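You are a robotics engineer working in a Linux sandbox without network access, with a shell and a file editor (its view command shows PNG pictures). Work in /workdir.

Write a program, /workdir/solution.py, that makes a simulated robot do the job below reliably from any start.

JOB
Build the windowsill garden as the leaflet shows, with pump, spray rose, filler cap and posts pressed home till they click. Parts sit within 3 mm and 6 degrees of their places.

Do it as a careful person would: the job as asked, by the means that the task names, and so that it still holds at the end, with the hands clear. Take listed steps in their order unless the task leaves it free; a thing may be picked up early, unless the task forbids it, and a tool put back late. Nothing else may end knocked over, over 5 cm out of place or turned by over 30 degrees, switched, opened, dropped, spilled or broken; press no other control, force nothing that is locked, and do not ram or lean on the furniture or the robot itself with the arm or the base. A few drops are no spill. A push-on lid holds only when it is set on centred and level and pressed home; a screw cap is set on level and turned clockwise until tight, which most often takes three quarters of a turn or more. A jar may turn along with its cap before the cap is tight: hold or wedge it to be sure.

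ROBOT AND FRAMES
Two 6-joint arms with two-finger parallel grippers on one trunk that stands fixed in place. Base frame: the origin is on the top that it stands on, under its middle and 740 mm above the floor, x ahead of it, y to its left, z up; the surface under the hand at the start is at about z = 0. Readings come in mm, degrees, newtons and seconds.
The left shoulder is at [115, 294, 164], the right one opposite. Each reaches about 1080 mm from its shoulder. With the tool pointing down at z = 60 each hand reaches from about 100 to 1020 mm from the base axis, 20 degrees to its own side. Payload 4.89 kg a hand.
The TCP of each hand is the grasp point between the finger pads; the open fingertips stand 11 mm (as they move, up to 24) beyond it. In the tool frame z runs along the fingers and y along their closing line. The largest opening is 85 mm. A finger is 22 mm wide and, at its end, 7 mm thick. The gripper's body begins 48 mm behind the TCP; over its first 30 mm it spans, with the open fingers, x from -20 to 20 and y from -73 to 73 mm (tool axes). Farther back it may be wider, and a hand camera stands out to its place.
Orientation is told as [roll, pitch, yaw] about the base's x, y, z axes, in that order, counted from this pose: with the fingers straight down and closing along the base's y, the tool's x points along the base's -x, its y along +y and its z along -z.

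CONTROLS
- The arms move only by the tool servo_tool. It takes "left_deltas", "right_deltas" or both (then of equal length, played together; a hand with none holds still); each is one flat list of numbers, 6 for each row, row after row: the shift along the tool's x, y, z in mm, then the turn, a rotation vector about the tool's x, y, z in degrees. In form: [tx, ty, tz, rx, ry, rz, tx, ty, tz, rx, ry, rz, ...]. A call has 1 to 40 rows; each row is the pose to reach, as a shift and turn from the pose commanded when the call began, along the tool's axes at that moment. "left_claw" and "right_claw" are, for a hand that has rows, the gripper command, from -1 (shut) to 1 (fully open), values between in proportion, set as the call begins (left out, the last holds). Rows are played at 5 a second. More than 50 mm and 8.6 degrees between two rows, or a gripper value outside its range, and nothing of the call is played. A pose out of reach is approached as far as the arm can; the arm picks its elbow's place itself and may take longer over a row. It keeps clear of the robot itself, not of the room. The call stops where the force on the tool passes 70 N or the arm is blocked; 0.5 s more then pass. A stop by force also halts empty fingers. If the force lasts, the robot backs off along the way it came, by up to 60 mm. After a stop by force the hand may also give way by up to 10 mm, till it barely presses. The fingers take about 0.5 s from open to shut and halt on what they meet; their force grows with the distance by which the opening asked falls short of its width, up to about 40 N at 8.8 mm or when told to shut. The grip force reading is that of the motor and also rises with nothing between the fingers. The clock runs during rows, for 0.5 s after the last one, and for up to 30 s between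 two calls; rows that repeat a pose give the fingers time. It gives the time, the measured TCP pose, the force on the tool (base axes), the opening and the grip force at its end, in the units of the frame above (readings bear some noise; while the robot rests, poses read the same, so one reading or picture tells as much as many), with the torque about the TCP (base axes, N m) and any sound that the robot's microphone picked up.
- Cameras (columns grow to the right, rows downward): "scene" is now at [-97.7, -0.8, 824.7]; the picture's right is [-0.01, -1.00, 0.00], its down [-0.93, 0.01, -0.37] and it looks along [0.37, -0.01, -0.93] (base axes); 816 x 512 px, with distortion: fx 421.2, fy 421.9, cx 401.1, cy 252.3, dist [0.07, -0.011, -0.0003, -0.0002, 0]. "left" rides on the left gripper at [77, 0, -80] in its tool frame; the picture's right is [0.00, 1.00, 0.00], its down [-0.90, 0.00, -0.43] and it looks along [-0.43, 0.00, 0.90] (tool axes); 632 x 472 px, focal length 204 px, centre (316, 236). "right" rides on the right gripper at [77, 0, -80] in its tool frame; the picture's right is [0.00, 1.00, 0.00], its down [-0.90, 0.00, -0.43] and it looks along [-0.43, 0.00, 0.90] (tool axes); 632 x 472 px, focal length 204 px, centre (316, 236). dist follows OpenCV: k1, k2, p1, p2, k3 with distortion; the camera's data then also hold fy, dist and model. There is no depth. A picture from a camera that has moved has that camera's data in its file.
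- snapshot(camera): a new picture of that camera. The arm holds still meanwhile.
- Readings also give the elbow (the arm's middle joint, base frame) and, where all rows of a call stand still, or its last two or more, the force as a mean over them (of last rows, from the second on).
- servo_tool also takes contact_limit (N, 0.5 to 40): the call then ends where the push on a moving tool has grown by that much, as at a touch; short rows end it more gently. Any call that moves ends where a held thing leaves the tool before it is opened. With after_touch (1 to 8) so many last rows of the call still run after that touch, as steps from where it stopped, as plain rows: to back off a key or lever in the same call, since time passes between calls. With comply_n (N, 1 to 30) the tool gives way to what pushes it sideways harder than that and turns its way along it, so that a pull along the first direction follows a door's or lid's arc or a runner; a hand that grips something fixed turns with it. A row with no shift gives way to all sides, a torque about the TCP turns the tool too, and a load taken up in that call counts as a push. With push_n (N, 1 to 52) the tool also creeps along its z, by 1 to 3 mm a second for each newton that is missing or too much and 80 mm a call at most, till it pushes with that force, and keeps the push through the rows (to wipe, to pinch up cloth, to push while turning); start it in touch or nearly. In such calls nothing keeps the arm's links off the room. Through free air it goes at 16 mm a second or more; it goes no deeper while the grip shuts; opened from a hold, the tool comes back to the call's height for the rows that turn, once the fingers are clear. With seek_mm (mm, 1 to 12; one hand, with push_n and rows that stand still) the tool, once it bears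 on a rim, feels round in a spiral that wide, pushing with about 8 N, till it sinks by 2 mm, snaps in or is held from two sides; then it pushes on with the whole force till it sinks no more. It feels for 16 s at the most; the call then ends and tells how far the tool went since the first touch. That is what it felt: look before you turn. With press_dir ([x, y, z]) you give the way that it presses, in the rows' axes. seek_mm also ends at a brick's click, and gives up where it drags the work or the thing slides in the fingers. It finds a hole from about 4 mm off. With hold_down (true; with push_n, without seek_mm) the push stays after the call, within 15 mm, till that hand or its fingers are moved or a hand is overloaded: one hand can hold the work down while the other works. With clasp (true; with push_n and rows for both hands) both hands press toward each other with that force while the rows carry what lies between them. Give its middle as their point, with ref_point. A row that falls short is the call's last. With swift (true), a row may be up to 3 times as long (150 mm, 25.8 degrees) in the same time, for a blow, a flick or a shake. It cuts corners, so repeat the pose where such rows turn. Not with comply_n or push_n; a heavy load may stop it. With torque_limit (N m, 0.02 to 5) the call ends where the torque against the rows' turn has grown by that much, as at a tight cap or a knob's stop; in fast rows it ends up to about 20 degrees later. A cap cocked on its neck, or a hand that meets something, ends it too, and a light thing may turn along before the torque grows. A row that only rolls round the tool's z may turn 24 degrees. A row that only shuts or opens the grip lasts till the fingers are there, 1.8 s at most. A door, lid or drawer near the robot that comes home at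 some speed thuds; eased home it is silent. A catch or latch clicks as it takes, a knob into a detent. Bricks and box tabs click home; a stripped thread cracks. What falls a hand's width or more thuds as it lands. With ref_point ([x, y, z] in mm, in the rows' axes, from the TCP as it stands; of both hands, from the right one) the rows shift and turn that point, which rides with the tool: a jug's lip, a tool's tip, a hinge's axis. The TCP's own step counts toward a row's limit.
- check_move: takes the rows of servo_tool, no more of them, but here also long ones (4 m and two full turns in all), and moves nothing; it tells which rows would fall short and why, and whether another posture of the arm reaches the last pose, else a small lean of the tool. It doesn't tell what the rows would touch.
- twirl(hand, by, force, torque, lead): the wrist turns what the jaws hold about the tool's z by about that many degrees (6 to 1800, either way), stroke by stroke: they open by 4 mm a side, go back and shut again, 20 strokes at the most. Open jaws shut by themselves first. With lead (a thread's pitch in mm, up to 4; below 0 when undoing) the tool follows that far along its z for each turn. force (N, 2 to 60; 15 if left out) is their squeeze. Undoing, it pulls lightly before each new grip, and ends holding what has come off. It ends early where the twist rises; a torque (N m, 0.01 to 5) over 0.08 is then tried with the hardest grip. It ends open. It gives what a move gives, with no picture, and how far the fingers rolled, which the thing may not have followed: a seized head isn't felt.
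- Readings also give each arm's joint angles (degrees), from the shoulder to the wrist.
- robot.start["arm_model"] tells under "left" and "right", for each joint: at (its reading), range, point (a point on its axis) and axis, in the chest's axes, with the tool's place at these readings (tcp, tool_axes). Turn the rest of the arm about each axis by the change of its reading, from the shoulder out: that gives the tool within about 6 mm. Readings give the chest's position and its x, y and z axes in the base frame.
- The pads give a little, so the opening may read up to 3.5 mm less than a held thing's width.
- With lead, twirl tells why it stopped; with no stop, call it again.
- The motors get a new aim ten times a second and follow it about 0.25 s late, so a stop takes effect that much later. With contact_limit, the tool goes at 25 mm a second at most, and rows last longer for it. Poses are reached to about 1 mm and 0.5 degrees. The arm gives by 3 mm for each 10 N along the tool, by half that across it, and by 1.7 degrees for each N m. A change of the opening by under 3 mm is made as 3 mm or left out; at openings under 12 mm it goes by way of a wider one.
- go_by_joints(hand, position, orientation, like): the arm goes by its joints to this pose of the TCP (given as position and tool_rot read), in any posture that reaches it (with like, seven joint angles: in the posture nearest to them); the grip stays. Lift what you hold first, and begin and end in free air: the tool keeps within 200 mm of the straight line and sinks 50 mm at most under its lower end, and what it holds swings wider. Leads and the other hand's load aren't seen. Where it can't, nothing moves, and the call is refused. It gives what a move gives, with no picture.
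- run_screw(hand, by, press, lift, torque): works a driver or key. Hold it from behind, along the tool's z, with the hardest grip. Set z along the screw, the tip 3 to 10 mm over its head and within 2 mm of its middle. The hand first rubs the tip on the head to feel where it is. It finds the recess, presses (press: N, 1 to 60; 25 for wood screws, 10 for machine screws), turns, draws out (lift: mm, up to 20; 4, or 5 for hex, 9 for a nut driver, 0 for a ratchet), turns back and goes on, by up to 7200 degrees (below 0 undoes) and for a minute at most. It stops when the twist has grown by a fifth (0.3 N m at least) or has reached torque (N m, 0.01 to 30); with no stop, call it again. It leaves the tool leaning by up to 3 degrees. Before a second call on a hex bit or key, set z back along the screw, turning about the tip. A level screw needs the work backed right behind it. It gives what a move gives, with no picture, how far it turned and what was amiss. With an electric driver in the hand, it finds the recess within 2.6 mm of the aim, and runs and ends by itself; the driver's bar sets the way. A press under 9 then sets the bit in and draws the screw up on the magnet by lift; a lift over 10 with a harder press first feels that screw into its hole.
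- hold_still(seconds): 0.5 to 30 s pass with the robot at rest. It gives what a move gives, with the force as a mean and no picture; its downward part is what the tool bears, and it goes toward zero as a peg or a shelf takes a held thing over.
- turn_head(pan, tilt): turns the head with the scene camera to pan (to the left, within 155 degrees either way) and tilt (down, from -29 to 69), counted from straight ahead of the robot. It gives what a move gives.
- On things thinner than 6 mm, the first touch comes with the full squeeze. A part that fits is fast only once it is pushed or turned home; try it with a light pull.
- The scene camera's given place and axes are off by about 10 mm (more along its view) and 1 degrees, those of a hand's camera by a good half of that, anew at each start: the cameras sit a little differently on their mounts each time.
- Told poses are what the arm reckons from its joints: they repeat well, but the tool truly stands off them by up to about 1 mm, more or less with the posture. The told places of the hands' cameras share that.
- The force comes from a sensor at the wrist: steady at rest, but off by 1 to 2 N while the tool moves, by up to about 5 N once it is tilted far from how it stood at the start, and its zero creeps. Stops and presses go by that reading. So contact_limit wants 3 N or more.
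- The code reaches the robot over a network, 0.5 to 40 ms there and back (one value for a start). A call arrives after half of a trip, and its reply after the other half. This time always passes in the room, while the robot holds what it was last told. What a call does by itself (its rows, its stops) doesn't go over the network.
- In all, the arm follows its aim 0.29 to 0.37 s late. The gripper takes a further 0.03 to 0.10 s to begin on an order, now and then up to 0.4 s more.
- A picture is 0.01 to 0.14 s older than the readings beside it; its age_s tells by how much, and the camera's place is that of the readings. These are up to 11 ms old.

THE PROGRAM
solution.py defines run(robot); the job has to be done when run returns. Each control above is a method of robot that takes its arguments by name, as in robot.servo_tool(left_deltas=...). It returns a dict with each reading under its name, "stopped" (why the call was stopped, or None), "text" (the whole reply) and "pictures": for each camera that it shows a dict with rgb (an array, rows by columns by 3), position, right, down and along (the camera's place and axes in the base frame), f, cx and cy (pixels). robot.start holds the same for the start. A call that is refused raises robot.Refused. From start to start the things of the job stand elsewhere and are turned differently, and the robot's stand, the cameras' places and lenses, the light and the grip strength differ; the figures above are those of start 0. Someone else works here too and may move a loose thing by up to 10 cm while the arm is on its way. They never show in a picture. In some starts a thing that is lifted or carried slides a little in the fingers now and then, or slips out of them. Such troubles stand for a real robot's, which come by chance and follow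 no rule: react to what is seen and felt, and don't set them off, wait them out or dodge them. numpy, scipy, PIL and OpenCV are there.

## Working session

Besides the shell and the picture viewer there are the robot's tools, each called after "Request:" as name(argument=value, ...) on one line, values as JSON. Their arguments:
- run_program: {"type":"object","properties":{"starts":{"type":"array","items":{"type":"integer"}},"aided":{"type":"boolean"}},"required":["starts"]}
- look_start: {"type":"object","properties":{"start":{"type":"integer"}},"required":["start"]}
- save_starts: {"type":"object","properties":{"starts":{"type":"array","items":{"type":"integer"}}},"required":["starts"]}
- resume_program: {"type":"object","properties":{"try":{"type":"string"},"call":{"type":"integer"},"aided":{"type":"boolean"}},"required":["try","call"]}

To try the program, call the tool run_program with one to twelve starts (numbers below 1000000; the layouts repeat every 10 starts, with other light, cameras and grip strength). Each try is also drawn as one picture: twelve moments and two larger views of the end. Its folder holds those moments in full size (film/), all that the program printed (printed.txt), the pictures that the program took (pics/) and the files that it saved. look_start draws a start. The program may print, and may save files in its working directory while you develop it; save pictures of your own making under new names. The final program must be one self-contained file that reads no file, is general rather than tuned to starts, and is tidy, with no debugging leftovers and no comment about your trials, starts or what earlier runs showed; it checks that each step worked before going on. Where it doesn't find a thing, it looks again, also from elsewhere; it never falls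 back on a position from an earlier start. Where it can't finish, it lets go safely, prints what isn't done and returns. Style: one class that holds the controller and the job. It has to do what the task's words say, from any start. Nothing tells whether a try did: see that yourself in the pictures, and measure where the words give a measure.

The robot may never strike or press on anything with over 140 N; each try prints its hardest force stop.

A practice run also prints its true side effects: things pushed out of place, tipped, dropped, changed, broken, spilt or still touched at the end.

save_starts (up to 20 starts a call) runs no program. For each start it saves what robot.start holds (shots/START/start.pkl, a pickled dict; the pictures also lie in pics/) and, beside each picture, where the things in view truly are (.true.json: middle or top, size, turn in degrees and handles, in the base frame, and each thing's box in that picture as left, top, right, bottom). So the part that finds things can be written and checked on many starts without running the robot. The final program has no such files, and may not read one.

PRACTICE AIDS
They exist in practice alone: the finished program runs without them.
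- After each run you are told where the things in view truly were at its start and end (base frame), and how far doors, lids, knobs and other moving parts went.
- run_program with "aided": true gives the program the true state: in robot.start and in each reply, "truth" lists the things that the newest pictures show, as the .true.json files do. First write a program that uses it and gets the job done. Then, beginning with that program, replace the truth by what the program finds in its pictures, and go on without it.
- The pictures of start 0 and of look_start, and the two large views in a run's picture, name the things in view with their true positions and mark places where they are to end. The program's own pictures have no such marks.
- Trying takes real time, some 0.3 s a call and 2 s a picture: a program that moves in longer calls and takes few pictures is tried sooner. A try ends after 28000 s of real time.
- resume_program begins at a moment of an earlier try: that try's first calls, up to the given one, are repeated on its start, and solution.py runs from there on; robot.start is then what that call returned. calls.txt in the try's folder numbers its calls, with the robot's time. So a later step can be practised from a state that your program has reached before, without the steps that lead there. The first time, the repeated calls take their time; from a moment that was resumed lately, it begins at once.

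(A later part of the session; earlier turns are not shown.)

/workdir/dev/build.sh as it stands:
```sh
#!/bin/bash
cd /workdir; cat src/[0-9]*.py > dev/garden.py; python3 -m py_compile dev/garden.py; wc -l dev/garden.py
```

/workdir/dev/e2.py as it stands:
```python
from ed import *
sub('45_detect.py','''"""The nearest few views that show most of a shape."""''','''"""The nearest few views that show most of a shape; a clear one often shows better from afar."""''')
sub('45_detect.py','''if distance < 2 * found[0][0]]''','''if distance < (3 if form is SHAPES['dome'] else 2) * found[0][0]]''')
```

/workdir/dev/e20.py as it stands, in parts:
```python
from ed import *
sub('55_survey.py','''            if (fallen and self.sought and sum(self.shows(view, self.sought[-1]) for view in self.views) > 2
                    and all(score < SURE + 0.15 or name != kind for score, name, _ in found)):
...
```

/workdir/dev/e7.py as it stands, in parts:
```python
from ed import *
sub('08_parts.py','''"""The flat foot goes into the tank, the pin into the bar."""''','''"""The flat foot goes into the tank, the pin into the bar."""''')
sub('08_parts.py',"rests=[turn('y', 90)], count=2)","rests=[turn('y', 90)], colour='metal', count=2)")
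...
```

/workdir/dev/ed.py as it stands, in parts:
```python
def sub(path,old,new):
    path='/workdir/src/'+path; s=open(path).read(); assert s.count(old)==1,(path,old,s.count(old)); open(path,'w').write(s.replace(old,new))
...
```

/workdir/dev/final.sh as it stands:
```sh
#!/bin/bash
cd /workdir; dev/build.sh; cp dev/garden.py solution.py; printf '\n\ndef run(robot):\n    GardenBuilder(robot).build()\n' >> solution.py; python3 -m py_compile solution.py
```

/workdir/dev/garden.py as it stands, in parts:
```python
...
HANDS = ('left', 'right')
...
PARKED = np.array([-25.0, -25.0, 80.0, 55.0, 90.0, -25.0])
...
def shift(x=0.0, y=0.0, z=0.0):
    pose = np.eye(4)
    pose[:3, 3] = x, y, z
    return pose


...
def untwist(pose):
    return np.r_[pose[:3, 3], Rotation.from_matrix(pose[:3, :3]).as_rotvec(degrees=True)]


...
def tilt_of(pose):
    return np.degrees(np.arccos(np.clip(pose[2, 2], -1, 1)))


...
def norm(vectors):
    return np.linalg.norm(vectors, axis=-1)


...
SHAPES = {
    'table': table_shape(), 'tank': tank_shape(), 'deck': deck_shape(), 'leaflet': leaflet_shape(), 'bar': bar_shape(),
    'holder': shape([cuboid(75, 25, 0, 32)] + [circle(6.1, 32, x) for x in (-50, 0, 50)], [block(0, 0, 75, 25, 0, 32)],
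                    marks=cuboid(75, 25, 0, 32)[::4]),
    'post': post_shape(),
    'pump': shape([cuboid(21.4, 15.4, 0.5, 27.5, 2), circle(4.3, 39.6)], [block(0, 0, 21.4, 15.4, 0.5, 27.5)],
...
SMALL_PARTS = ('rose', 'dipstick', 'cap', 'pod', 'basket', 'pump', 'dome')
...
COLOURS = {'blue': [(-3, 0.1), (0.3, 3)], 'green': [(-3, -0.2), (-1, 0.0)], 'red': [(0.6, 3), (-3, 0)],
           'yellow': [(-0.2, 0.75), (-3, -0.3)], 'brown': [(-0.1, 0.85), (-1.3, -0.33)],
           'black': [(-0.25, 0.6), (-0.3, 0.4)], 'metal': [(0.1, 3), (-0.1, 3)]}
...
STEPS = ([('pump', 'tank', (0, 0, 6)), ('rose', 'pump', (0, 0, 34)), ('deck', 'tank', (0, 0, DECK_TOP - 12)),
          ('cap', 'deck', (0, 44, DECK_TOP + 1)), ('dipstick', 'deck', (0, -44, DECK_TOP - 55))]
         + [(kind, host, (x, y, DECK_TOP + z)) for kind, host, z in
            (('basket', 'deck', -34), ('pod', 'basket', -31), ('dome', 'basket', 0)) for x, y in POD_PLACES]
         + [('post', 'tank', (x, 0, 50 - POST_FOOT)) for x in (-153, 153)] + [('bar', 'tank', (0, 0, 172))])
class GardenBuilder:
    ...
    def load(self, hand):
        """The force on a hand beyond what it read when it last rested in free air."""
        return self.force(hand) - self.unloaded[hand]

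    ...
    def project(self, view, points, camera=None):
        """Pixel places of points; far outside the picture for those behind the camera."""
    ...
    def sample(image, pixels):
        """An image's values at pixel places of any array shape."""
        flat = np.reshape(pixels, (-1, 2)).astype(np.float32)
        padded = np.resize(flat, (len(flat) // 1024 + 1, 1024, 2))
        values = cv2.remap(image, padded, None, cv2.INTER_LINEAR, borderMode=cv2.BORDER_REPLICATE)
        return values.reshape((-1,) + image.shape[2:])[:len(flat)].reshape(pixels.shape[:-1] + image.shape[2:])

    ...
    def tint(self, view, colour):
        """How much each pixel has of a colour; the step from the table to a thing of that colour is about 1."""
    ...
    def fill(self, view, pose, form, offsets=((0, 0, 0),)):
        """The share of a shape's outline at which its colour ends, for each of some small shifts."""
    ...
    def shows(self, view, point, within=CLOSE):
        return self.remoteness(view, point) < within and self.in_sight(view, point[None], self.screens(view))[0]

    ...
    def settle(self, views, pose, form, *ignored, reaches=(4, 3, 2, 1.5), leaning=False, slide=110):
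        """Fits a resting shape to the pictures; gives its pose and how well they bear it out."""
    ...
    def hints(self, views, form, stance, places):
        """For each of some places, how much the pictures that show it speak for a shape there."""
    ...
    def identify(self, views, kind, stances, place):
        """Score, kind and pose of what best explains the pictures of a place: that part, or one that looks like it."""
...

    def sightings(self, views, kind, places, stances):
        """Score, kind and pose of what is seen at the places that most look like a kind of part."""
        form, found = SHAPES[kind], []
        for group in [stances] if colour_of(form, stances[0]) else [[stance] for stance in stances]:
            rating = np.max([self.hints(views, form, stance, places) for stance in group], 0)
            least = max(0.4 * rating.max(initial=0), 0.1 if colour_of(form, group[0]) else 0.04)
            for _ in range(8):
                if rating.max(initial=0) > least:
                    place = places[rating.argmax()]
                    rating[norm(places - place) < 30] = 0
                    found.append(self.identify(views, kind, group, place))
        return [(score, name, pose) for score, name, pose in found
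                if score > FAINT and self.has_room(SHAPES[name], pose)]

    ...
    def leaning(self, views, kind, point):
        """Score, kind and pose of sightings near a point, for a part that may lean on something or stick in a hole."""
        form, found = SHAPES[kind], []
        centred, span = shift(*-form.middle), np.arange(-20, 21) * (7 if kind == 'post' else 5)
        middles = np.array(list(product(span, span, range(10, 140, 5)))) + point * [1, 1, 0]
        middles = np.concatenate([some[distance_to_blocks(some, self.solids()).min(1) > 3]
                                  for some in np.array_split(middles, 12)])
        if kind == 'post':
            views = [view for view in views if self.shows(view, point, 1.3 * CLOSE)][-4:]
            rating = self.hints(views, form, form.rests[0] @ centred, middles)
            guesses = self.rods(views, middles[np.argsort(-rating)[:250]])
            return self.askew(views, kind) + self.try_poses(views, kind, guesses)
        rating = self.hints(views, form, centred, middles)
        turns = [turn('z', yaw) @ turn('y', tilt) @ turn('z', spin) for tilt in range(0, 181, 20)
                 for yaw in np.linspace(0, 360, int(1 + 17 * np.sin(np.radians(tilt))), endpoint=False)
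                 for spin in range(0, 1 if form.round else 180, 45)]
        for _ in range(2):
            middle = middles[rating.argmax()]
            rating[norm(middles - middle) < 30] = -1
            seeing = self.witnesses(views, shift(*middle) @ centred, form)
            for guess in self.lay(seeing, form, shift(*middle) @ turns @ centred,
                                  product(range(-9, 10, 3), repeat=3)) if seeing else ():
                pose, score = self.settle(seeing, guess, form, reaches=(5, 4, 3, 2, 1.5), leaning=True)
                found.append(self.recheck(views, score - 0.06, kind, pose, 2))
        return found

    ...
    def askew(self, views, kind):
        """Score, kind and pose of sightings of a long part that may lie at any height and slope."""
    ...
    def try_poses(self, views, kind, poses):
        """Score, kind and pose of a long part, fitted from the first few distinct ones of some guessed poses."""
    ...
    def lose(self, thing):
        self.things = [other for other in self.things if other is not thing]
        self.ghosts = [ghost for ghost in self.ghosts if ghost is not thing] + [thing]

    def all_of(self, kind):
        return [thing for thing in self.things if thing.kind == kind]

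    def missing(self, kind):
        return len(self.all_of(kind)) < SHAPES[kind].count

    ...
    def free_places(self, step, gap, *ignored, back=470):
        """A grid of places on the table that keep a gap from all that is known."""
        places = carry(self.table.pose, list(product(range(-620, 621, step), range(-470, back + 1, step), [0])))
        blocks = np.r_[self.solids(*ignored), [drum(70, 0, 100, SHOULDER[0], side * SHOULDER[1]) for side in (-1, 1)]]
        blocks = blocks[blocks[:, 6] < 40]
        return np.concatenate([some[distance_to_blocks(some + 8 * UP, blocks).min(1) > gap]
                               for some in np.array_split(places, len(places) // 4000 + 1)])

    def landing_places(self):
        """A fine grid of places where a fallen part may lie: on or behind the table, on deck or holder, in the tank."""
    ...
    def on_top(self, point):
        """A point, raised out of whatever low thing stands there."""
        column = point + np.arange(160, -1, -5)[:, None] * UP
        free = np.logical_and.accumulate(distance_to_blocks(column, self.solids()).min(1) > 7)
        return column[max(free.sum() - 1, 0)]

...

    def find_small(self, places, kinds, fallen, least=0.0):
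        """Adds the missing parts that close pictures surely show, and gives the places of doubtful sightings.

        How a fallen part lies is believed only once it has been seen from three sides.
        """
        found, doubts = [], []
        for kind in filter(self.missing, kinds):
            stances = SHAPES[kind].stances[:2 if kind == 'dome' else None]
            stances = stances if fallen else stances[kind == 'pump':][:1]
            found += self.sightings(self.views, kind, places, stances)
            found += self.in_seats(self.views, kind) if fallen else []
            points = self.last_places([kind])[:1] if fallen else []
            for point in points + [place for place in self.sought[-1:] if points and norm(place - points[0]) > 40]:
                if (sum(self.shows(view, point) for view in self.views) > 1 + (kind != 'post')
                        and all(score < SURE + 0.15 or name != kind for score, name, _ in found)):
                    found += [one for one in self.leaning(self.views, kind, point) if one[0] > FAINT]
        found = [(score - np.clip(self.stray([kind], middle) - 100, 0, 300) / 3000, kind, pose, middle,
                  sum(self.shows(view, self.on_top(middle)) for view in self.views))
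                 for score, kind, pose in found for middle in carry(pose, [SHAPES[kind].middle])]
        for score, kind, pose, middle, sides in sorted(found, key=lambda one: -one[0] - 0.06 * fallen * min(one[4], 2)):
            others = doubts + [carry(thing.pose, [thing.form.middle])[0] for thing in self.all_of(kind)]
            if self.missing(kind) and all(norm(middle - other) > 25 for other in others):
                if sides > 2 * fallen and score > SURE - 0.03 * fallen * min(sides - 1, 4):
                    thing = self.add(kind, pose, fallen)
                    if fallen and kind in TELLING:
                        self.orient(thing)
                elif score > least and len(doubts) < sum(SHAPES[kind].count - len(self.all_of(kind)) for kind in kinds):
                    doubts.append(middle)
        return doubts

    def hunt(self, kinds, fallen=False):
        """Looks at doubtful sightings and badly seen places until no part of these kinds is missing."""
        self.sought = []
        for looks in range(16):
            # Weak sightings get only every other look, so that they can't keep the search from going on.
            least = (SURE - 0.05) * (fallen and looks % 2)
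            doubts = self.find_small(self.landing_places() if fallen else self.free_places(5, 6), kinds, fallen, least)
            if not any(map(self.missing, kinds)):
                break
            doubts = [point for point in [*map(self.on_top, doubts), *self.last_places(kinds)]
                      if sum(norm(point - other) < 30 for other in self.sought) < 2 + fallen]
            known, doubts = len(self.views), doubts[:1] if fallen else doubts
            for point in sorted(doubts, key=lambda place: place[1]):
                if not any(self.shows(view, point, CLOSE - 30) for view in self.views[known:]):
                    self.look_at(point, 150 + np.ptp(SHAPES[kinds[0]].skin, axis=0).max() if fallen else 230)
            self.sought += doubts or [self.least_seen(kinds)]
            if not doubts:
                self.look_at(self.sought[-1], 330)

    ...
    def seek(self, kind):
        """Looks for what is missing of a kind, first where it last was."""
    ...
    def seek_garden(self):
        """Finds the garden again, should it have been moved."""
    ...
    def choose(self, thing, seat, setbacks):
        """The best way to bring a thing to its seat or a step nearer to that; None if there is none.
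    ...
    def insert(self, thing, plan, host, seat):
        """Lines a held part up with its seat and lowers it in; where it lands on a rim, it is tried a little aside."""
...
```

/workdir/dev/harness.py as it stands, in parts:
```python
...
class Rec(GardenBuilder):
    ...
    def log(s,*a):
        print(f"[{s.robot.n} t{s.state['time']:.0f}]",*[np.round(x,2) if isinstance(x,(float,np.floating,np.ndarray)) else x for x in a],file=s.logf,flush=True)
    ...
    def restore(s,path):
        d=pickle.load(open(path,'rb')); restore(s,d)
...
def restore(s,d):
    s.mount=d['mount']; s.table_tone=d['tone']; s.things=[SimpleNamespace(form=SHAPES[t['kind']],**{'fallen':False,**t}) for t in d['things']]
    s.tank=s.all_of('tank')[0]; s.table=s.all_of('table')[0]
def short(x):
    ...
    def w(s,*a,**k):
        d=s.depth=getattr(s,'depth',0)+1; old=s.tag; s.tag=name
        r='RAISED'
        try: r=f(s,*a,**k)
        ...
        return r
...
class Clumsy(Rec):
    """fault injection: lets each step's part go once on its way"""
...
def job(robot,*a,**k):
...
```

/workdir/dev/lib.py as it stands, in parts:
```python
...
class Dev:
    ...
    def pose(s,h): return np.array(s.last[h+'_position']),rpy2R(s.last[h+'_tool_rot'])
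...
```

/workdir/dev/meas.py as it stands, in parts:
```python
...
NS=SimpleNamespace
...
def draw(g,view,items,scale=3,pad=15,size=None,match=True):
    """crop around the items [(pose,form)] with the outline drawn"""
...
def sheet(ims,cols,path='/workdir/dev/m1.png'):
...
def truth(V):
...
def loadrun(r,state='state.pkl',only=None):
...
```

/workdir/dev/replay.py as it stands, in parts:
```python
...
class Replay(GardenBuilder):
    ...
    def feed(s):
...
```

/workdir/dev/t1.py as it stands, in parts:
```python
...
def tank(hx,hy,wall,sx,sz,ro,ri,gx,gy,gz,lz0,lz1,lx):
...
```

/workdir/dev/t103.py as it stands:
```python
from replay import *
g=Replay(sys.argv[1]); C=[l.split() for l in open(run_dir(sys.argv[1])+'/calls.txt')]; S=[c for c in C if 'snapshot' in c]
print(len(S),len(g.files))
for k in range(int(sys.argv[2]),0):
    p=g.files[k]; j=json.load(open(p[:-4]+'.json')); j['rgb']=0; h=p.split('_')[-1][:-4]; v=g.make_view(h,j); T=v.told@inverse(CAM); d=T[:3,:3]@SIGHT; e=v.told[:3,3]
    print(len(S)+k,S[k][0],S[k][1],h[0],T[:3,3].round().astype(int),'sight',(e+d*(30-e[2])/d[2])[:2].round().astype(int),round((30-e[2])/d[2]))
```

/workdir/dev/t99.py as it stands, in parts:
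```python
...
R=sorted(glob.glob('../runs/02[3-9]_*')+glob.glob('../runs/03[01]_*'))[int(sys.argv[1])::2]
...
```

View /workdir/dev/m1.png

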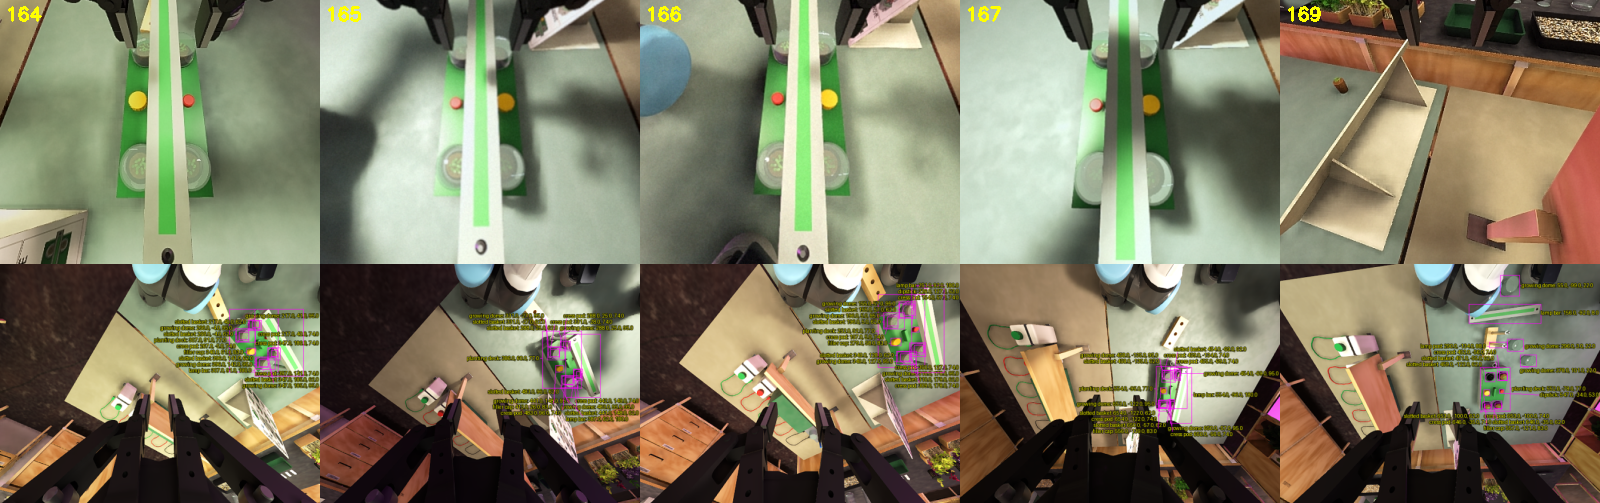

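```bash
cd /workdir/dev && export OMP_NUM_THREADS=1 && python3 replay.py 037_start169 | tr '\n' ';' | sed 's/  */ /g' && cp /tmp/replay.pkl /tmp/replay169.pkl && cat > t104.py <<'E'
from replay import *
import harness
g=Replay('037_start169'); d=pickle.load(open('/tmp/replay169.pkl','rb')); harness.restore(g,d)
print({h:untwist(m).round(1) for h,m in g.mount.items()},g.table_tone)
f=SHAPES['pod']; pod=min(g.all_of('pod'),key=lambda t:norm(t.pose[:2,3]-[1055,-3])); g.lose(pod); ims=[]; ims2=[]
for k in (128,131,132,133,134,147,148,149):
    g.all=[0]*k; v=g.feed(); p,s=g.settle([v],shift(1055,-3),f)
    print(k,v.hand,p[:2,3].round(1),round(s,2),'fill',g.fill(v,p,f).round(2),'shows',g.shows(v,np.array([1055,-3,30.])))
    ims.append(draw(g,v,[(p,f)],size=(200,240),pad=20)); w=NS(**vars(v)); w.rgb=np.repeat(np.uint8(g.tint(v,'brown').clip(0,1)*255)[...,None],3,2); ims2.append(draw(g,w,[(p,f)],size=(200,240),pad=20))
sheet(ims+ims2,8)
E
python3 t104.py
```

```text
 look 8 right [553. -78. 50.] miss 3; look 9 right [553. -78. 50.] miss 1; look 10 right [553. -78. 50.] miss 1; look 11 right [553. -78. 50.] miss 2; look 12 right [ 414. -328. 15.] miss 3; look 13 left [553. -78. 50.] miss 1; look 14 left [553. -78. 50.] miss 0; look 15 left [553. -78. 50.] miss 1; look 16 left [553. -78. 50.] miss 1; look 17 left [ 414. -328. 15.] miss 0; look 18 right [ 76. -287. 22.] miss 2; look 19 right [ 963. -107. 30.] miss 1; look 20 right [ 55. -100. 22.] miss 1; look 21 right [295. 2. 22.] miss 2; look 22 left [786. 105. 30.] miss 1; look 23 left [1028. 185. 30.] miss 1; look 24 left [812. 280. 30.] miss 1;True;25 211;tank [553. -78. 0.] -173;deck [ 414. -327. 9.] -139;table [537. 51. 0.] -173;leaflet [ 952. -152. 0.] -173;holder [ 290. -134. 0.] -177;post [ 290. -134. 80.] -177;post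 [ 240. -137. 80.] -177;bar [156. -92. 16.] 98;rose [798. -11. 15.] 0;dome [377. 101. 22.] 0;dipstick [556. 63. 62.] 0;pod [688. 113. 30.] 0;cap [621. 51. 9.] 0;dome [296. 2. 22.] 0;dome [ 76. -287. 22.] 0;pod [ 963. -108. 30.] 0;dome [ 55. -99. 22.] 0;pump [ 832. -103. 15.] 23;pod [1054. -2. 30.] 0;basket [786. 106. 30.] 0;pod [964. 120. 30.] 0;basket [1028. 185. 30.] 0;basket [811. 281. 30.] 0;basket [660. 212. 30.] 0;{'left': array([-5.2, -7.3,  4.8,  0.3, -0.5,  0.2]), 'right': array([ 3.2, -4.4, -4.6,  0.3,  0.1, -0.5])} {'left': array([-0.02680119,  0.05150795, -0.02376419], dtype=float32), 'right': array([ 0.01974541,  0.05445356, -0.07477228], dtype=float32)}
128 left [1054.9   -2.2] 0.66 fill [0.57] shows True
131 left [1055.3   -4.8] 0.69 fill [0.58] shows False
132 left [1056.2   -3.5] 0.63 fill [0.48] shows False
133 left [1056.    -3.9] 0.58 fill [0.4] shows True
134 left [1055.    -3.3] 0.83 fill [0.8] shows False
147 right [1055.5   -4. ] 0.65 fill [0.48] shows False
148 left [1055.4   -4. ] 0.73 fill [0.67] shows True
149 left [1056.    -4.6] 0.62 fill [0.46] shows True
```

View /workdir/dev/m1.png

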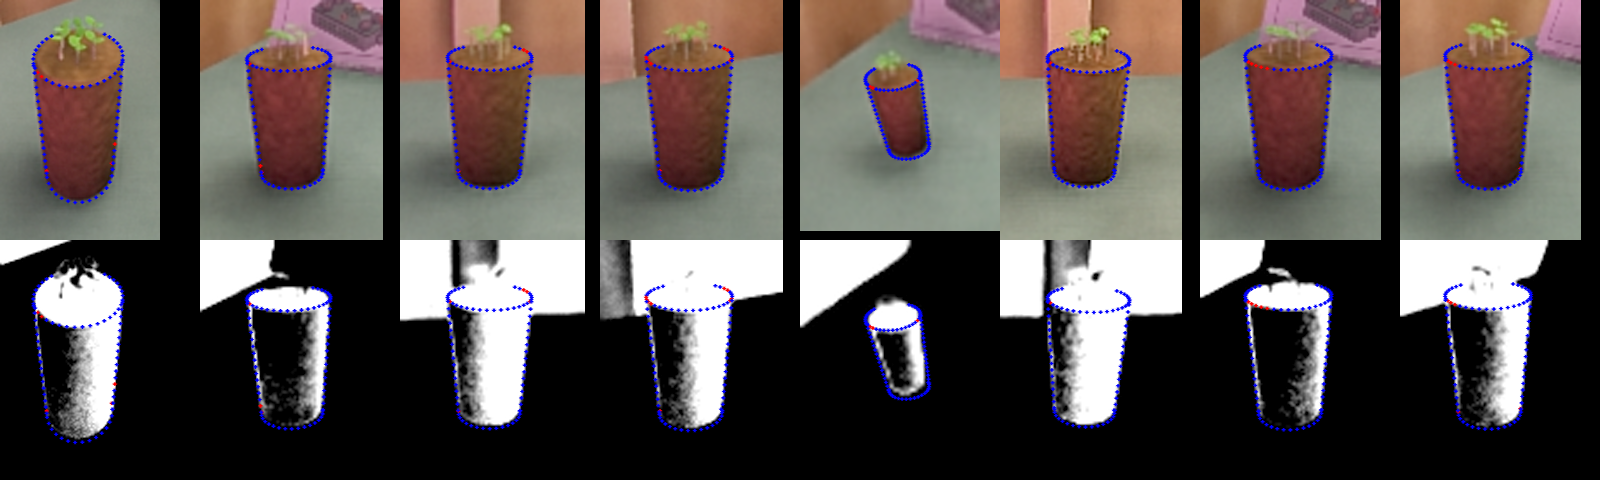

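```bash
cd /workdir/dev && export OMP_NUM_THREADS=1; grep -H slipped ../runs/03[3-7]_*/printed.txt | sed 's/.*start//; s/.printed.txt:The//; s/ has.*//' | tr '\n' ';'; echo; sed -n 624,633p ../runs/037_start169/calls.txt | tr '\n' ';'; echo; for r in ../runs/02[379]_* ../runs/028_* ../runs/030_*; do grep -n -B3 -E "recover" $r/log.txt 2>/dev/null | grep RAISED | sed "s/^[0-9]*-//; s/  */ /g; s/ end.*//; s/^/${r##*start} /" ; done | cut -c1-150
cat > t105.py <<'E'
from replay import *
g=Replay('037_start169'); ims=[cv2.imread(g.files[k])[::-1,::-1][:400,116:516] for k in (128,129,130)]; sheet(ims,3)
E
python3 t105.py; python3 t103.py 035_start159 -135 | awk '$5 ~ /\[10/' 
```

```text
145 pump;145 pump;146 pod;148 deck;149 basket;152 pump;152 deck;157 pod;159 pump;159 pod;159 pod;159 bar;160 dome;165 pump;165 dome;165 dome;169 pod;
624 1063.0 s servo_tool;625 1064.6 s servo_tool;626 1065.6 s hold_still;627 1065.6 s snapshot;628 1067.2 s servo_tool;629 1069.0 s servo_tool;630 1070.7 s servo_tool;631 1073.0 s servo_tool;632 1074.0 s hold_still;633 1074.0 s snapshot;
51 [117 t307] carry_to <pump [627.9 173.5 15.6]> [right c19.3 relay w44 held[ 15.1 -0.1 -23.8 46.8 -46.6 -80.9]
91 [116 t291] take <pump [629.8 174.6 15.8]> [right c19.3 relay w44 held[ 15.9 -0.1 -24.3 46.8 -46.7 -80.9]
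92 [126 t329] take <pump [359.5 602.5 -1.6]> [left c4.5 seat w32 held[ 0.4 -0.2 -33.5 -0. 0. -180. ]
94 [634 t1098] take <basket [271.7 243. 0.1]> [left c6.5 seat w48.5 held[ -0.2 0.1 -57.9 -0. -0. 0. ]
94 [994 t1693] insert <post [ 99.4 -152.4 5.8]> [right c2.2 seat w13.8 held[ 0.3 -0.2 -138.5 -0. -0. -0. ]
110 [136 t361] carry_to <pump [383.7 661.4 0. ]> [left c5.0 seat w32 held[ -0. 0.2 -33.1 0. -0. 0.1]
110 [260 t561] put_back <pump [322.8 91. 17.9]> [left c4.6 seat w32 held[ 0.4 0.2 -34.2 0. 0. -0. ]
115 [340 t667] take <basket [447.6 272.9 0. ]> [right c5.0 seat w48.5 held[ -0.5 0.3 -57.9 -0. -0. -0. ]
115 [745 t1278] carry_to <dome [ 97.8 121.2 0. ]> [left c3.4 seat w55 held[ -0.3 -0.3 -42.3 -0. 0. 0. ]
101 [634 t1039] set_down <pod [801.5 27.1 84.1]> [right c20.5 relay w33 held[-32.4 0.2 -57.6 0. 42. 0. ]
104 [995 t1714] take <bar [419.8 443.9 0.1]> [left c3.3 seat w38 held[ -0. -0. -25.9 0. 0. 179.7]
121 [92 t246] take <pump [ 800.7 -208.3 15.4]> [right c28.4 relay w44 held[ 17.4 0. -14.4 69.3 -69.2 -69.2]
121 [721 t1225] carry_to <dome [404.7 54.1 0. ]> [right c2.6 seat w55 held[ -0.7 -0.2 -42.5 -0. 0. 0. ]
121 [887 t1539] take <dome [688.1 79.4 0. ]> [left c2.4 seat w55 held[ 0.3 -0. -42.4 0. -0. 0. ]
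117 532 1237.6 l [1019  183  150] sight [1078  198] 225
118 536 1244.1 l [1018  182   56] sight [977 170] 85
119 540 1247.8 l [1020  184   55] sight [977 171] 83
163 761 1622.9 l [1040    8  156] sight [1215  -93] 332
164 765 1629.5 l [1041    6   63] sight [996  32] 63
165 769 1633.4 l [1041    7   63] sight [995  33] 61
```

View /workdir/dev/m1.png

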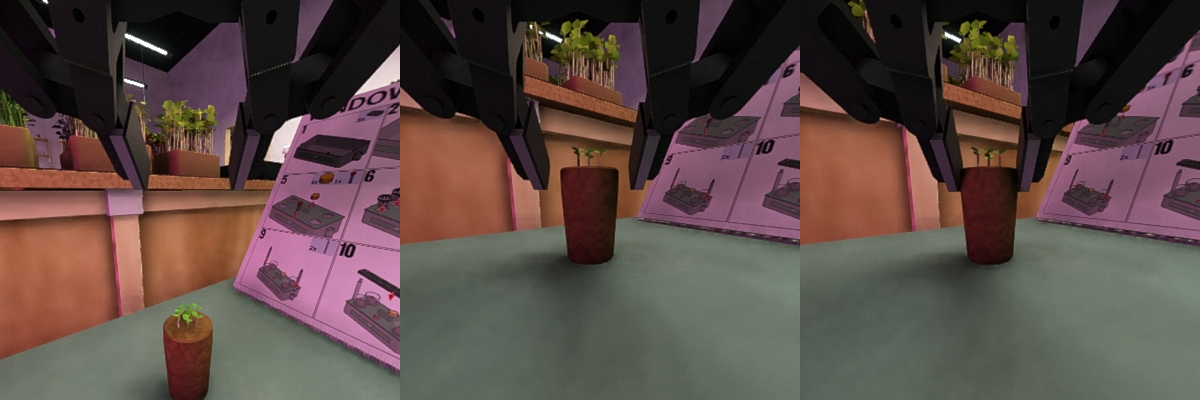

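```bash
cd /workdir/dev && cat > e3.py <<'E'
from ed import *
F='55_survey.py'
sub(F,'''    def find_small(self''','''    def looks_at(self, point):
        """How often the present search has looked at a point."""
        return sum(norm(point - other) < 30 for other in self.sought)

    def sides(self, point):
        """From how many sides a point has been seen: from close by, or else as well as the hands can see it."""
        return max(sum(self.shows(view, point) for view in self.views), self.looks_at(point))

    def find_small(self''')
sub(F,'''(sum(self.shows(view, point) for view in self.views) > 1 + (kind != 'post')''','''(self.sides(point) > 1 + (kind != 'post')''')
sub(F,'''                  sum(self.shows(view, self.on_top(middle)) for view in self.views))
''','''                  self.sides(self.on_top(middle)))
''')
sub(F,'''if sum(norm(point - other) < 30 for other in self.sought) < 2 + fallen]''','''if self.looks_at(point) < 2 + fallen]''')
E
PYTHONPATH=. python3 e3.py && ./build.sh && awk 'length>120' garden.py; cat > t106.py <<'E'
from replay import *
import harness
for first in (131,147,163):
    g=Replay('037_start169'); d=pickle.load(open('/tmp/replay169.pkl','rb')); harness.restore(g,d)
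    pod=min(g.all_of('pod'),key=lambda t:norm(t.pose[:2,3]-[1055,-3])); pod.pose=shift(1042,5); g.lose(pod)
    for kind,_,P in STEPS[:12]:
        t=[t for t in g.all_of(kind) if t.seat is None][0]; t.seat=shift(*P); t.pose=g.tank.pose@t.seat
    g.all=[0]*first; g.seek('pod'); t=g.things[-1]; print(t.kind,t.pose[:3,3].round(1),round(tilt_of(t.pose)),len(g.all)-first)
for h in HANDS: g.state[h+'_joint angles']=np.insert(PARKED,2,0)
print(harness.short(g.choose(t,g.tank.pose@shift(*STEPS[12][2]),0)))
E
export OMP_NUM_THREADS=1; time python3 t106.py
```

```text
2136 dev/garden.py
  look 131 left [1042.    5.   30.] miss 0
  look 132 left [1042.    5.   30.] miss 1
  look 133 left [1055.   -4.   30.] miss 1
pod [1055.6   -3.9    0. ] 0 3
  look 147 right [1042.    5.   30.] miss 0
  look 148 left [1055.   -4.   30.] miss 1
  look 149 left [1055.   -4.   30.] miss 1
pod [1055.6   -4.1    0. ] 0 3
  look 163 right [1042.    5.   30.] miss 1
  look 164 left [1055.   -4.   30.] miss 2
  look 165 left [1055.   -4.   30.] miss 1
  look 166 left [853. 107.  20.] miss 1
  look 167 left [784. -82.  20.] miss 223
  look 168 left [938. 419.  20.] miss 1
  look 169 left [ 272. -122.   47.] miss 3
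  look 170 right [ 997. -360.   20.] miss 1
  look 171 right [ 271. -125.   47.] miss 0
  look 172 right [683. 269.  20.] miss 281
  look 173 right [ 259. -126.   47.] miss 2
  look 174 left [1011.  306.   20.] miss 197
  look 175 right [ 224. -142.   47.] miss 1
  look 176 right [ 662. -338.   20.] miss 32
  look 177 left [1146. -343.   20.] miss 662
  look 178 right [454. 423.  20.] miss 1002
basket [ 459.1 -121.9   39. ] 0 16
[left c5.6 seat w48.5 held[  0.    0.  -57.9   0.    0.   -0. ] end[ 459. -122.   42.]]
real	1m42.863s
user	1m42.471s
sys	0m0.368s
```

```bash
cd /workdir/dev && cat > t107.py <<'E'
from replay import *
import harness
g=Replay('037_start169'); d=pickle.load(open('/tmp/replay169.pkl','rb')); harness.restore(g,d)
pod=min(g.all_of('pod'),key=lambda t:norm(t.pose[:2,3]-[1055,-3])); pod.pose=shift(1042,5); g.lose(pod); f=pod.form
for kind,_,P in STEPS[:12]:
    t=[t for t in g.all_of(kind) if t.seat is None][0]; t.seat=shift(*P); t.pose=g.tank.pose@t.seat
g.all=[0]*163; P=g.landing_places(); near=norm(P[:,:2]-[1055,-3])<15
for n in range(4):
    v=g.feed(); R=np.max([g.hints(g.views,f,s,P) for s in f.stances],0)
    print(n,'hint',R[near].max().round(2),R.max().round(2),P[R.argmax()].round(),[(round(s,2),p[:3,3].round(),round(tilt_of(p))) for s,_,p in g.sightings(g.views,'pod',P,f.stances)],g.settle(g.views,shift(1055,-3),f)[1].round(2))
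    px=g.project(v,np.array([[1055,-3,26.]]))+[[-9,0],[-5,0],[0,0],[5,0],[9,0]]; t=np.log(g.sample(cv2.GaussianBlur(v.rgb,(0,0),1),px)+12.)-g.table_tone[v.hand]
    print('   ',(t[:,0]-t[:,1]).round(2),(t[:,2]-t[:,:2].mean(1)).round(2))
E
export OMP_NUM_THREADS=1; time python3 t107.py
```

```text
0 hint 0.61 0.67 [1098.  -16.    0.] [(np.float64(0.51), array([1111.,  -14.,   13.]), 86), (np.float64(0.65), array([1055.,   -4.,    0.]), 0), (np.float64(0.52), array([1092.,  -11.,   13.]), 86)] 0.65
    [0.55 0.59 0.73 0.85 0.92] [-0.65 -0.59 -0.54 -0.47 -0.44]
1 hint 0.43 0.53 [1145.   15.    0.] [(np.float64(0.7), array([1055.,   -4.,    0.]), 0)] 0.7
    [0.89 0.92 0.98 0.97 1.01] [-0.46 -0.45 -0.44 -0.41 -0.46]
2 hint 0.39 0.62 [1145.   15.    0.] [] 0.73
    [0.89 0.94 0.98 0.99 0.99] [-0.47 -0.44 -0.42 -0.42 -0.45]
3 hint 0.38 0.77 [565. -97.  73.] [] 0.75
    [0.02 0.66 0.94 0.87 0.05] [-0.05 -0.47 -0.44 -0.41 -0.06]
real	0m14.723s
user	0m14.609s
sys	0m0.096s
```

```bash
cd /workdir/dev && cat > t108.py <<'E'
from meas import *
R=sorted(glob.glob('../runs/02[3789]_*')+glob.glob('../runs/03[01]_*'))[int(sys.argv[1])::2]
for run in R:
    try:
        c=pickle.load(open(run+'/state0.pkl','rb'))['call']; g,V=loadrun(run,'state0.pkl',only=lambda v:v.call<=c)
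    except Exception: continue
    V=g.views=[v for v in V if v.call<=c]
    D=np.array([t['centre'] for t in truth(V) if 'pod' in t['name']])*[1,1,0]; g.things=[t for t in g.things if t.kind not in SMALL_PARTS]; f=SHAPES['pod']
    P=g.free_places(5,6); out=[]
    for top in (0.85,1.15):
        COLOURS['brown'][0]=(-0.1,top)
        for v in V: v.maps.pop('brown',None)
        S=[(s,norm(D-p[:3,3]).min()) for s,k,p in g.sightings(V,'pod',P,f.stances[:1]) if k=='pod']
        T=[s for s,d in S if d<8]; out.append('%d %.2f/%.2f'%(len(T),min(T),max([s for s,d in S if d>=8]+[0])))
    print(run[17:],*out,flush=True)
E
export OMP_NUM_THREADS=1; (python3 t108.py 0 > /tmp/a0.txt 2>&1 &  python3 t108.py 1 > /tmp/a1.txt 2>&1; wait); cat /tmp/a0.txt /tmp/a1.txt | sort -n | paste - - - 
```

```text
51 4 0.69/0.37 4 0.79/0.37	52 4 0.78/0.00 4 0.78/0.00	55 5 0.66/0.36 4 0.66/0.36
56 5 0.73/0.00 5 0.74/0.00	57 4 0.68/0.35 4 0.67/0.35	59 4 0.76/0.00 4 0.77/0.00
90 4 0.79/0.00 4 0.79/0.00	91 4 0.66/0.00 4 0.66/0.00	92 4 0.79/0.00 4 0.79/0.00
93 4 0.72/0.00 4 0.77/0.00	94 5 0.78/0.00 4 0.78/0.00	95 5 0.67/0.00 5 0.78/0.00
101 4 0.70/0.37 4 0.74/0.37	104 5 0.76/0.00 4 0.78/0.00	106 4 0.70/0.00 4 0.70/0.00
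107 4 0.72/0.00 4 0.73/0.00	109 4 0.68/0.00 4 0.68/0.00	110 5 0.77/0.00 4 0.80/0.00
112 4 0.78/0.38 4 0.78/0.38	113 4 0.71/0.00 4 0.69/0.00	115 3 0.82/0.00 5 0.69/0.00
118 4 0.60/0.00 4 0.60/0.00	120 4 0.69/0.00 4 0.69/0.00	121 4 0.63/0.00 4 0.62/0.00
124 4 0.76/0.00 4 0.76/0.00	126 5 0.78/0.00 4 0.78/0.00	129 4 0.76/0.36 4 0.76/0.36
132 4 0.75/0.00 4 0.75/0.00	133 4 0.65/0.00 4 0.73/0.00	135 5 0.73/0.00 5 0.79/0.00
137 4 0.73/0.00 4 0.73/0.00	138 4 0.76/0.00 4 0.80/0.00	
```

```bash
cd /workdir/dev && cat > e4.py <<'E'
from ed import *
sub('08_parts.py',"'brown': [(-0.1, 0.85)","'brown': [(-0.1, 1.15)")
sub('45_detect.py','''    def sightings(self, views, kind, places, stances):
        """Score, kind and pose of what is seen at the places that most look like a kind of part."""
''','''    def sightings(self, views, kind, places, stances, suspected):
        """Score, kind and pose of what is seen at suspected places and at those that most look like a kind of part."""
''')
sub('45_detect.py','''            rating = np.max([self.hints(views, form, stance, places) for stance in group], 0)
''','''            found += [self.identify(views, kind, group, places[norm(places - point).argmin()]) for point in suspected]
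            rating = np.max([self.hints(views, form, stance, places) for stance in group], 0)
''')
sub('55_survey.py','''self.sightings(self.views, kind, places, stances)''','''self.sightings(self.views, kind, places, stances, self.sought[-1:] if fallen else [])''')
E
PYTHONPATH=. python3 e4.py && ./build.sh && awk 'length>120' garden.py; export OMP_NUM_THREADS=1; sed -i 's/(131,147,163)/(131,147,163,179,195)/' t106.py; time python3 t106.py | grep -v look; sed -n '/def find_small/,/def orient/p' ../src/55_survey.py
```

```text
2137 dev/garden.py
pod [1055.6   -3.9    0. ] 0 3
pod [1055.6   -4.1    0. ] 0 3
pod [1055.2   -4.     0. ] 0 3
pod [1055.4   -4.1    0. ] 0 3
pod [1055.3   -3.8    0. ] 0 3
[left c20.6 relay w33 held[-39.4   0.  -50.2   0.   52.    0. ] end[818. 234.   0.]]
    def find_small(self, places, kinds, fallen, least=0.0):
        """Adds the missing parts that close pictures surely show, and gives the places of doubtful sightings.

        How a fallen part lies is believed only once it has been seen from three sides.
        """
        found, doubts = [], []
        for kind in filter(self.missing, kinds):
            stances = SHAPES[kind].stances[:2 if kind == 'dome' else None]
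            stances = stances if fallen else stances[kind == 'pump':][:1]
            found += self.sightings(self.views, kind, places, stances, self.sought[-1:] if fallen else [])
            found += self.in_seats(self.views, kind) if fallen else []
            points = self.last_places([kind])[:1] if fallen else []
            for point in points + [place for place in self.sought[-1:] if points and norm(place - points[0]) > 40]:
                if (self.sides(point) > 1 + (kind != 'post')
                        and all(score < SURE + 0.15 or name != kind for score, name, _ in found)):
                    found += [one for one in self.leaning(self.views, kind, point) if one[0] > FAINT]
        found = [(score - np.clip(self.stray([kind], middle) - 100, 0, 300) / 3000, kind, pose, middle,
                  self.sides(self.on_top(middle)))
                 for score, kind, pose in found for middle in carry(pose, [SHAPES[kind].middle])]
        for score, kind, pose, middle, sides in sorted(found, key=lambda one: -one[0] - 0.06 * fallen * min(one[4], 2)):
            others = doubts + [carry(thing.pose, [thing.form.middle])[0] for thing in self.all_of(kind)]
            if self.missing(kind) and all(norm(middle - other) > 25 for other in others):
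                if sides > 2 * fallen and score > SURE - 0.03 * fallen * min(sides - 1, 4):
                    thing = self.add(kind, pose, fallen)
                    if fallen and kind in TELLING:
                        self.orient(thing)
                elif score > least and len(doubts) < sum(SHAPES[kind].count - len(self.all_of(kind)) for kind in kinds):
                    doubts.append(middle)
        return doubts

    def hunt(self, kinds, fallen=False):
        """Looks at doubtful sightings and badly seen places until no part of these kinds is missing."""
        self.sought = []
        for looks in range(16):
            # Weak sightings get only every other look, so that they can't keep the search from going on.
            least = (SURE - 0.05) * (fallen and looks % 2)
            doubts = self.find_small(self.landing_places() if fallen else self.free_places(5, 6), kinds, fallen, least)
            if not any(map(self.missing, kinds)):
                break
            doubts = [point for point in [*map(self.on_top, doubts), *self.last_places(kinds)]
                      if self.looks_at(point) < 2 + fallen]
            known, doubts = len(self.views), doubts[:1] if fallen else doubts
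            for point in sorted(doubts, key=lambda place: place[1]):
                if not any(self.shows(view, point, CLOSE - 30) for view in self.views[known:]):
                    self.look_at(point, 150 + np.ptp(SHAPES[kinds[0]].skin, axis=0).max() if fallen else 230)
            self.sought += doubts or [self.least_seen(kinds)]
            if not doubts:
                self.look_at(self.sought[-1], 330)

    def orient(self, thing, least=-np.inf):
real	0m55.763s
user	0m55.552s
sys	0m0.168s
```

```bash
cd /workdir/dev && cat > e5.py <<'E'
from ed import *
sub('45_detect.py','''            return self.askew(views, kind) + self.try_poses(views, kind, guesses)
''','''            return self.askew(views, kind) + self.try_poses(views, kind, guesses) if views else []
''')
E
PYTHONPATH=. python3 e5.py && ./build.sh && awk 'length>120' garden.py; cat > t109.py <<'E'
"""searches in which the hands get no view, or only one unrelated view"""
from replay import *
import harness,traceback,time
class B(Replay):
    def look_at(s,*a,**k):
        if s.left: s.left-=1; return s.feed()
    def hunt(s,*a): s.n=0; return Replay.hunt(s,*a)
    def find_small(s,*a):
        s.n+=1
        if s.n>5: raise StopIteration
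        return Replay.find_small(s,*a)
for kind in ('post','pod','dome','pump','bar','deck'):
    g=B('037_start169'); d=pickle.load(open('/tmp/replay169.pkl','rb')); harness.restore(g,d); g.left=int(sys.argv[1]); g.all=[0]*144
    t=g.all_of(kind)[0]; t.pose=shift(-20,-250); g.lose(t); t0=time.time()
    try: g.seek(kind); r='ended'
    except StopIteration: r='ok'
    except Exception: r=traceback.format_exc()[-500:]
    print(sys.argv[1],kind,r,g.missing(kind),round(time.time()-t0),flush=True)
g.left=int(sys.argv[1]); g.seek_garden(); print(g.tank.pose[:3,3].round())
E
export OMP_NUM_THREADS=1; (python3 t109.py 0 > /tmp/a0.txt 2>&1 &  python3 t109.py 1 > /tmp/a1.txt 2>&1; wait); cat /tmp/a0.txt /tmp/a1.txt
```

```text
2137 dev/garden.py
0 post ok True 1
0 pod ok True 1
0 dome ok True 1
0 pump ok True 1
0 bar ended True 1
0 deck ended True 1
[553. -78.   0.]
1 post ok True 9
1 pod ok True 4
1 dome ok True 9
1 pump ok True 26
1 bar ended True 5
1 deck ended True 3
[ 606. -141.    0.]
```

```bash
cd /workdir && cp -r src /tmp/src_v35 && cp solution.py /tmp/solution_v34.py && cat > solution.py <<'E'
import sys; sys.path.insert(0,'/workdir/dev')
from harness import *
Clumsy.kinds=('basket','pod','cap'); Clumsy.chance=0.6; Clumsy.early=0.75
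def run(robot): job(robot,cls=Clumsy,only=(2,3,5,6,7,8,9,10,11,12))
E
python3 -c "import solution"; grep -c "def sides" dev/garden.py
```

```text
1
```

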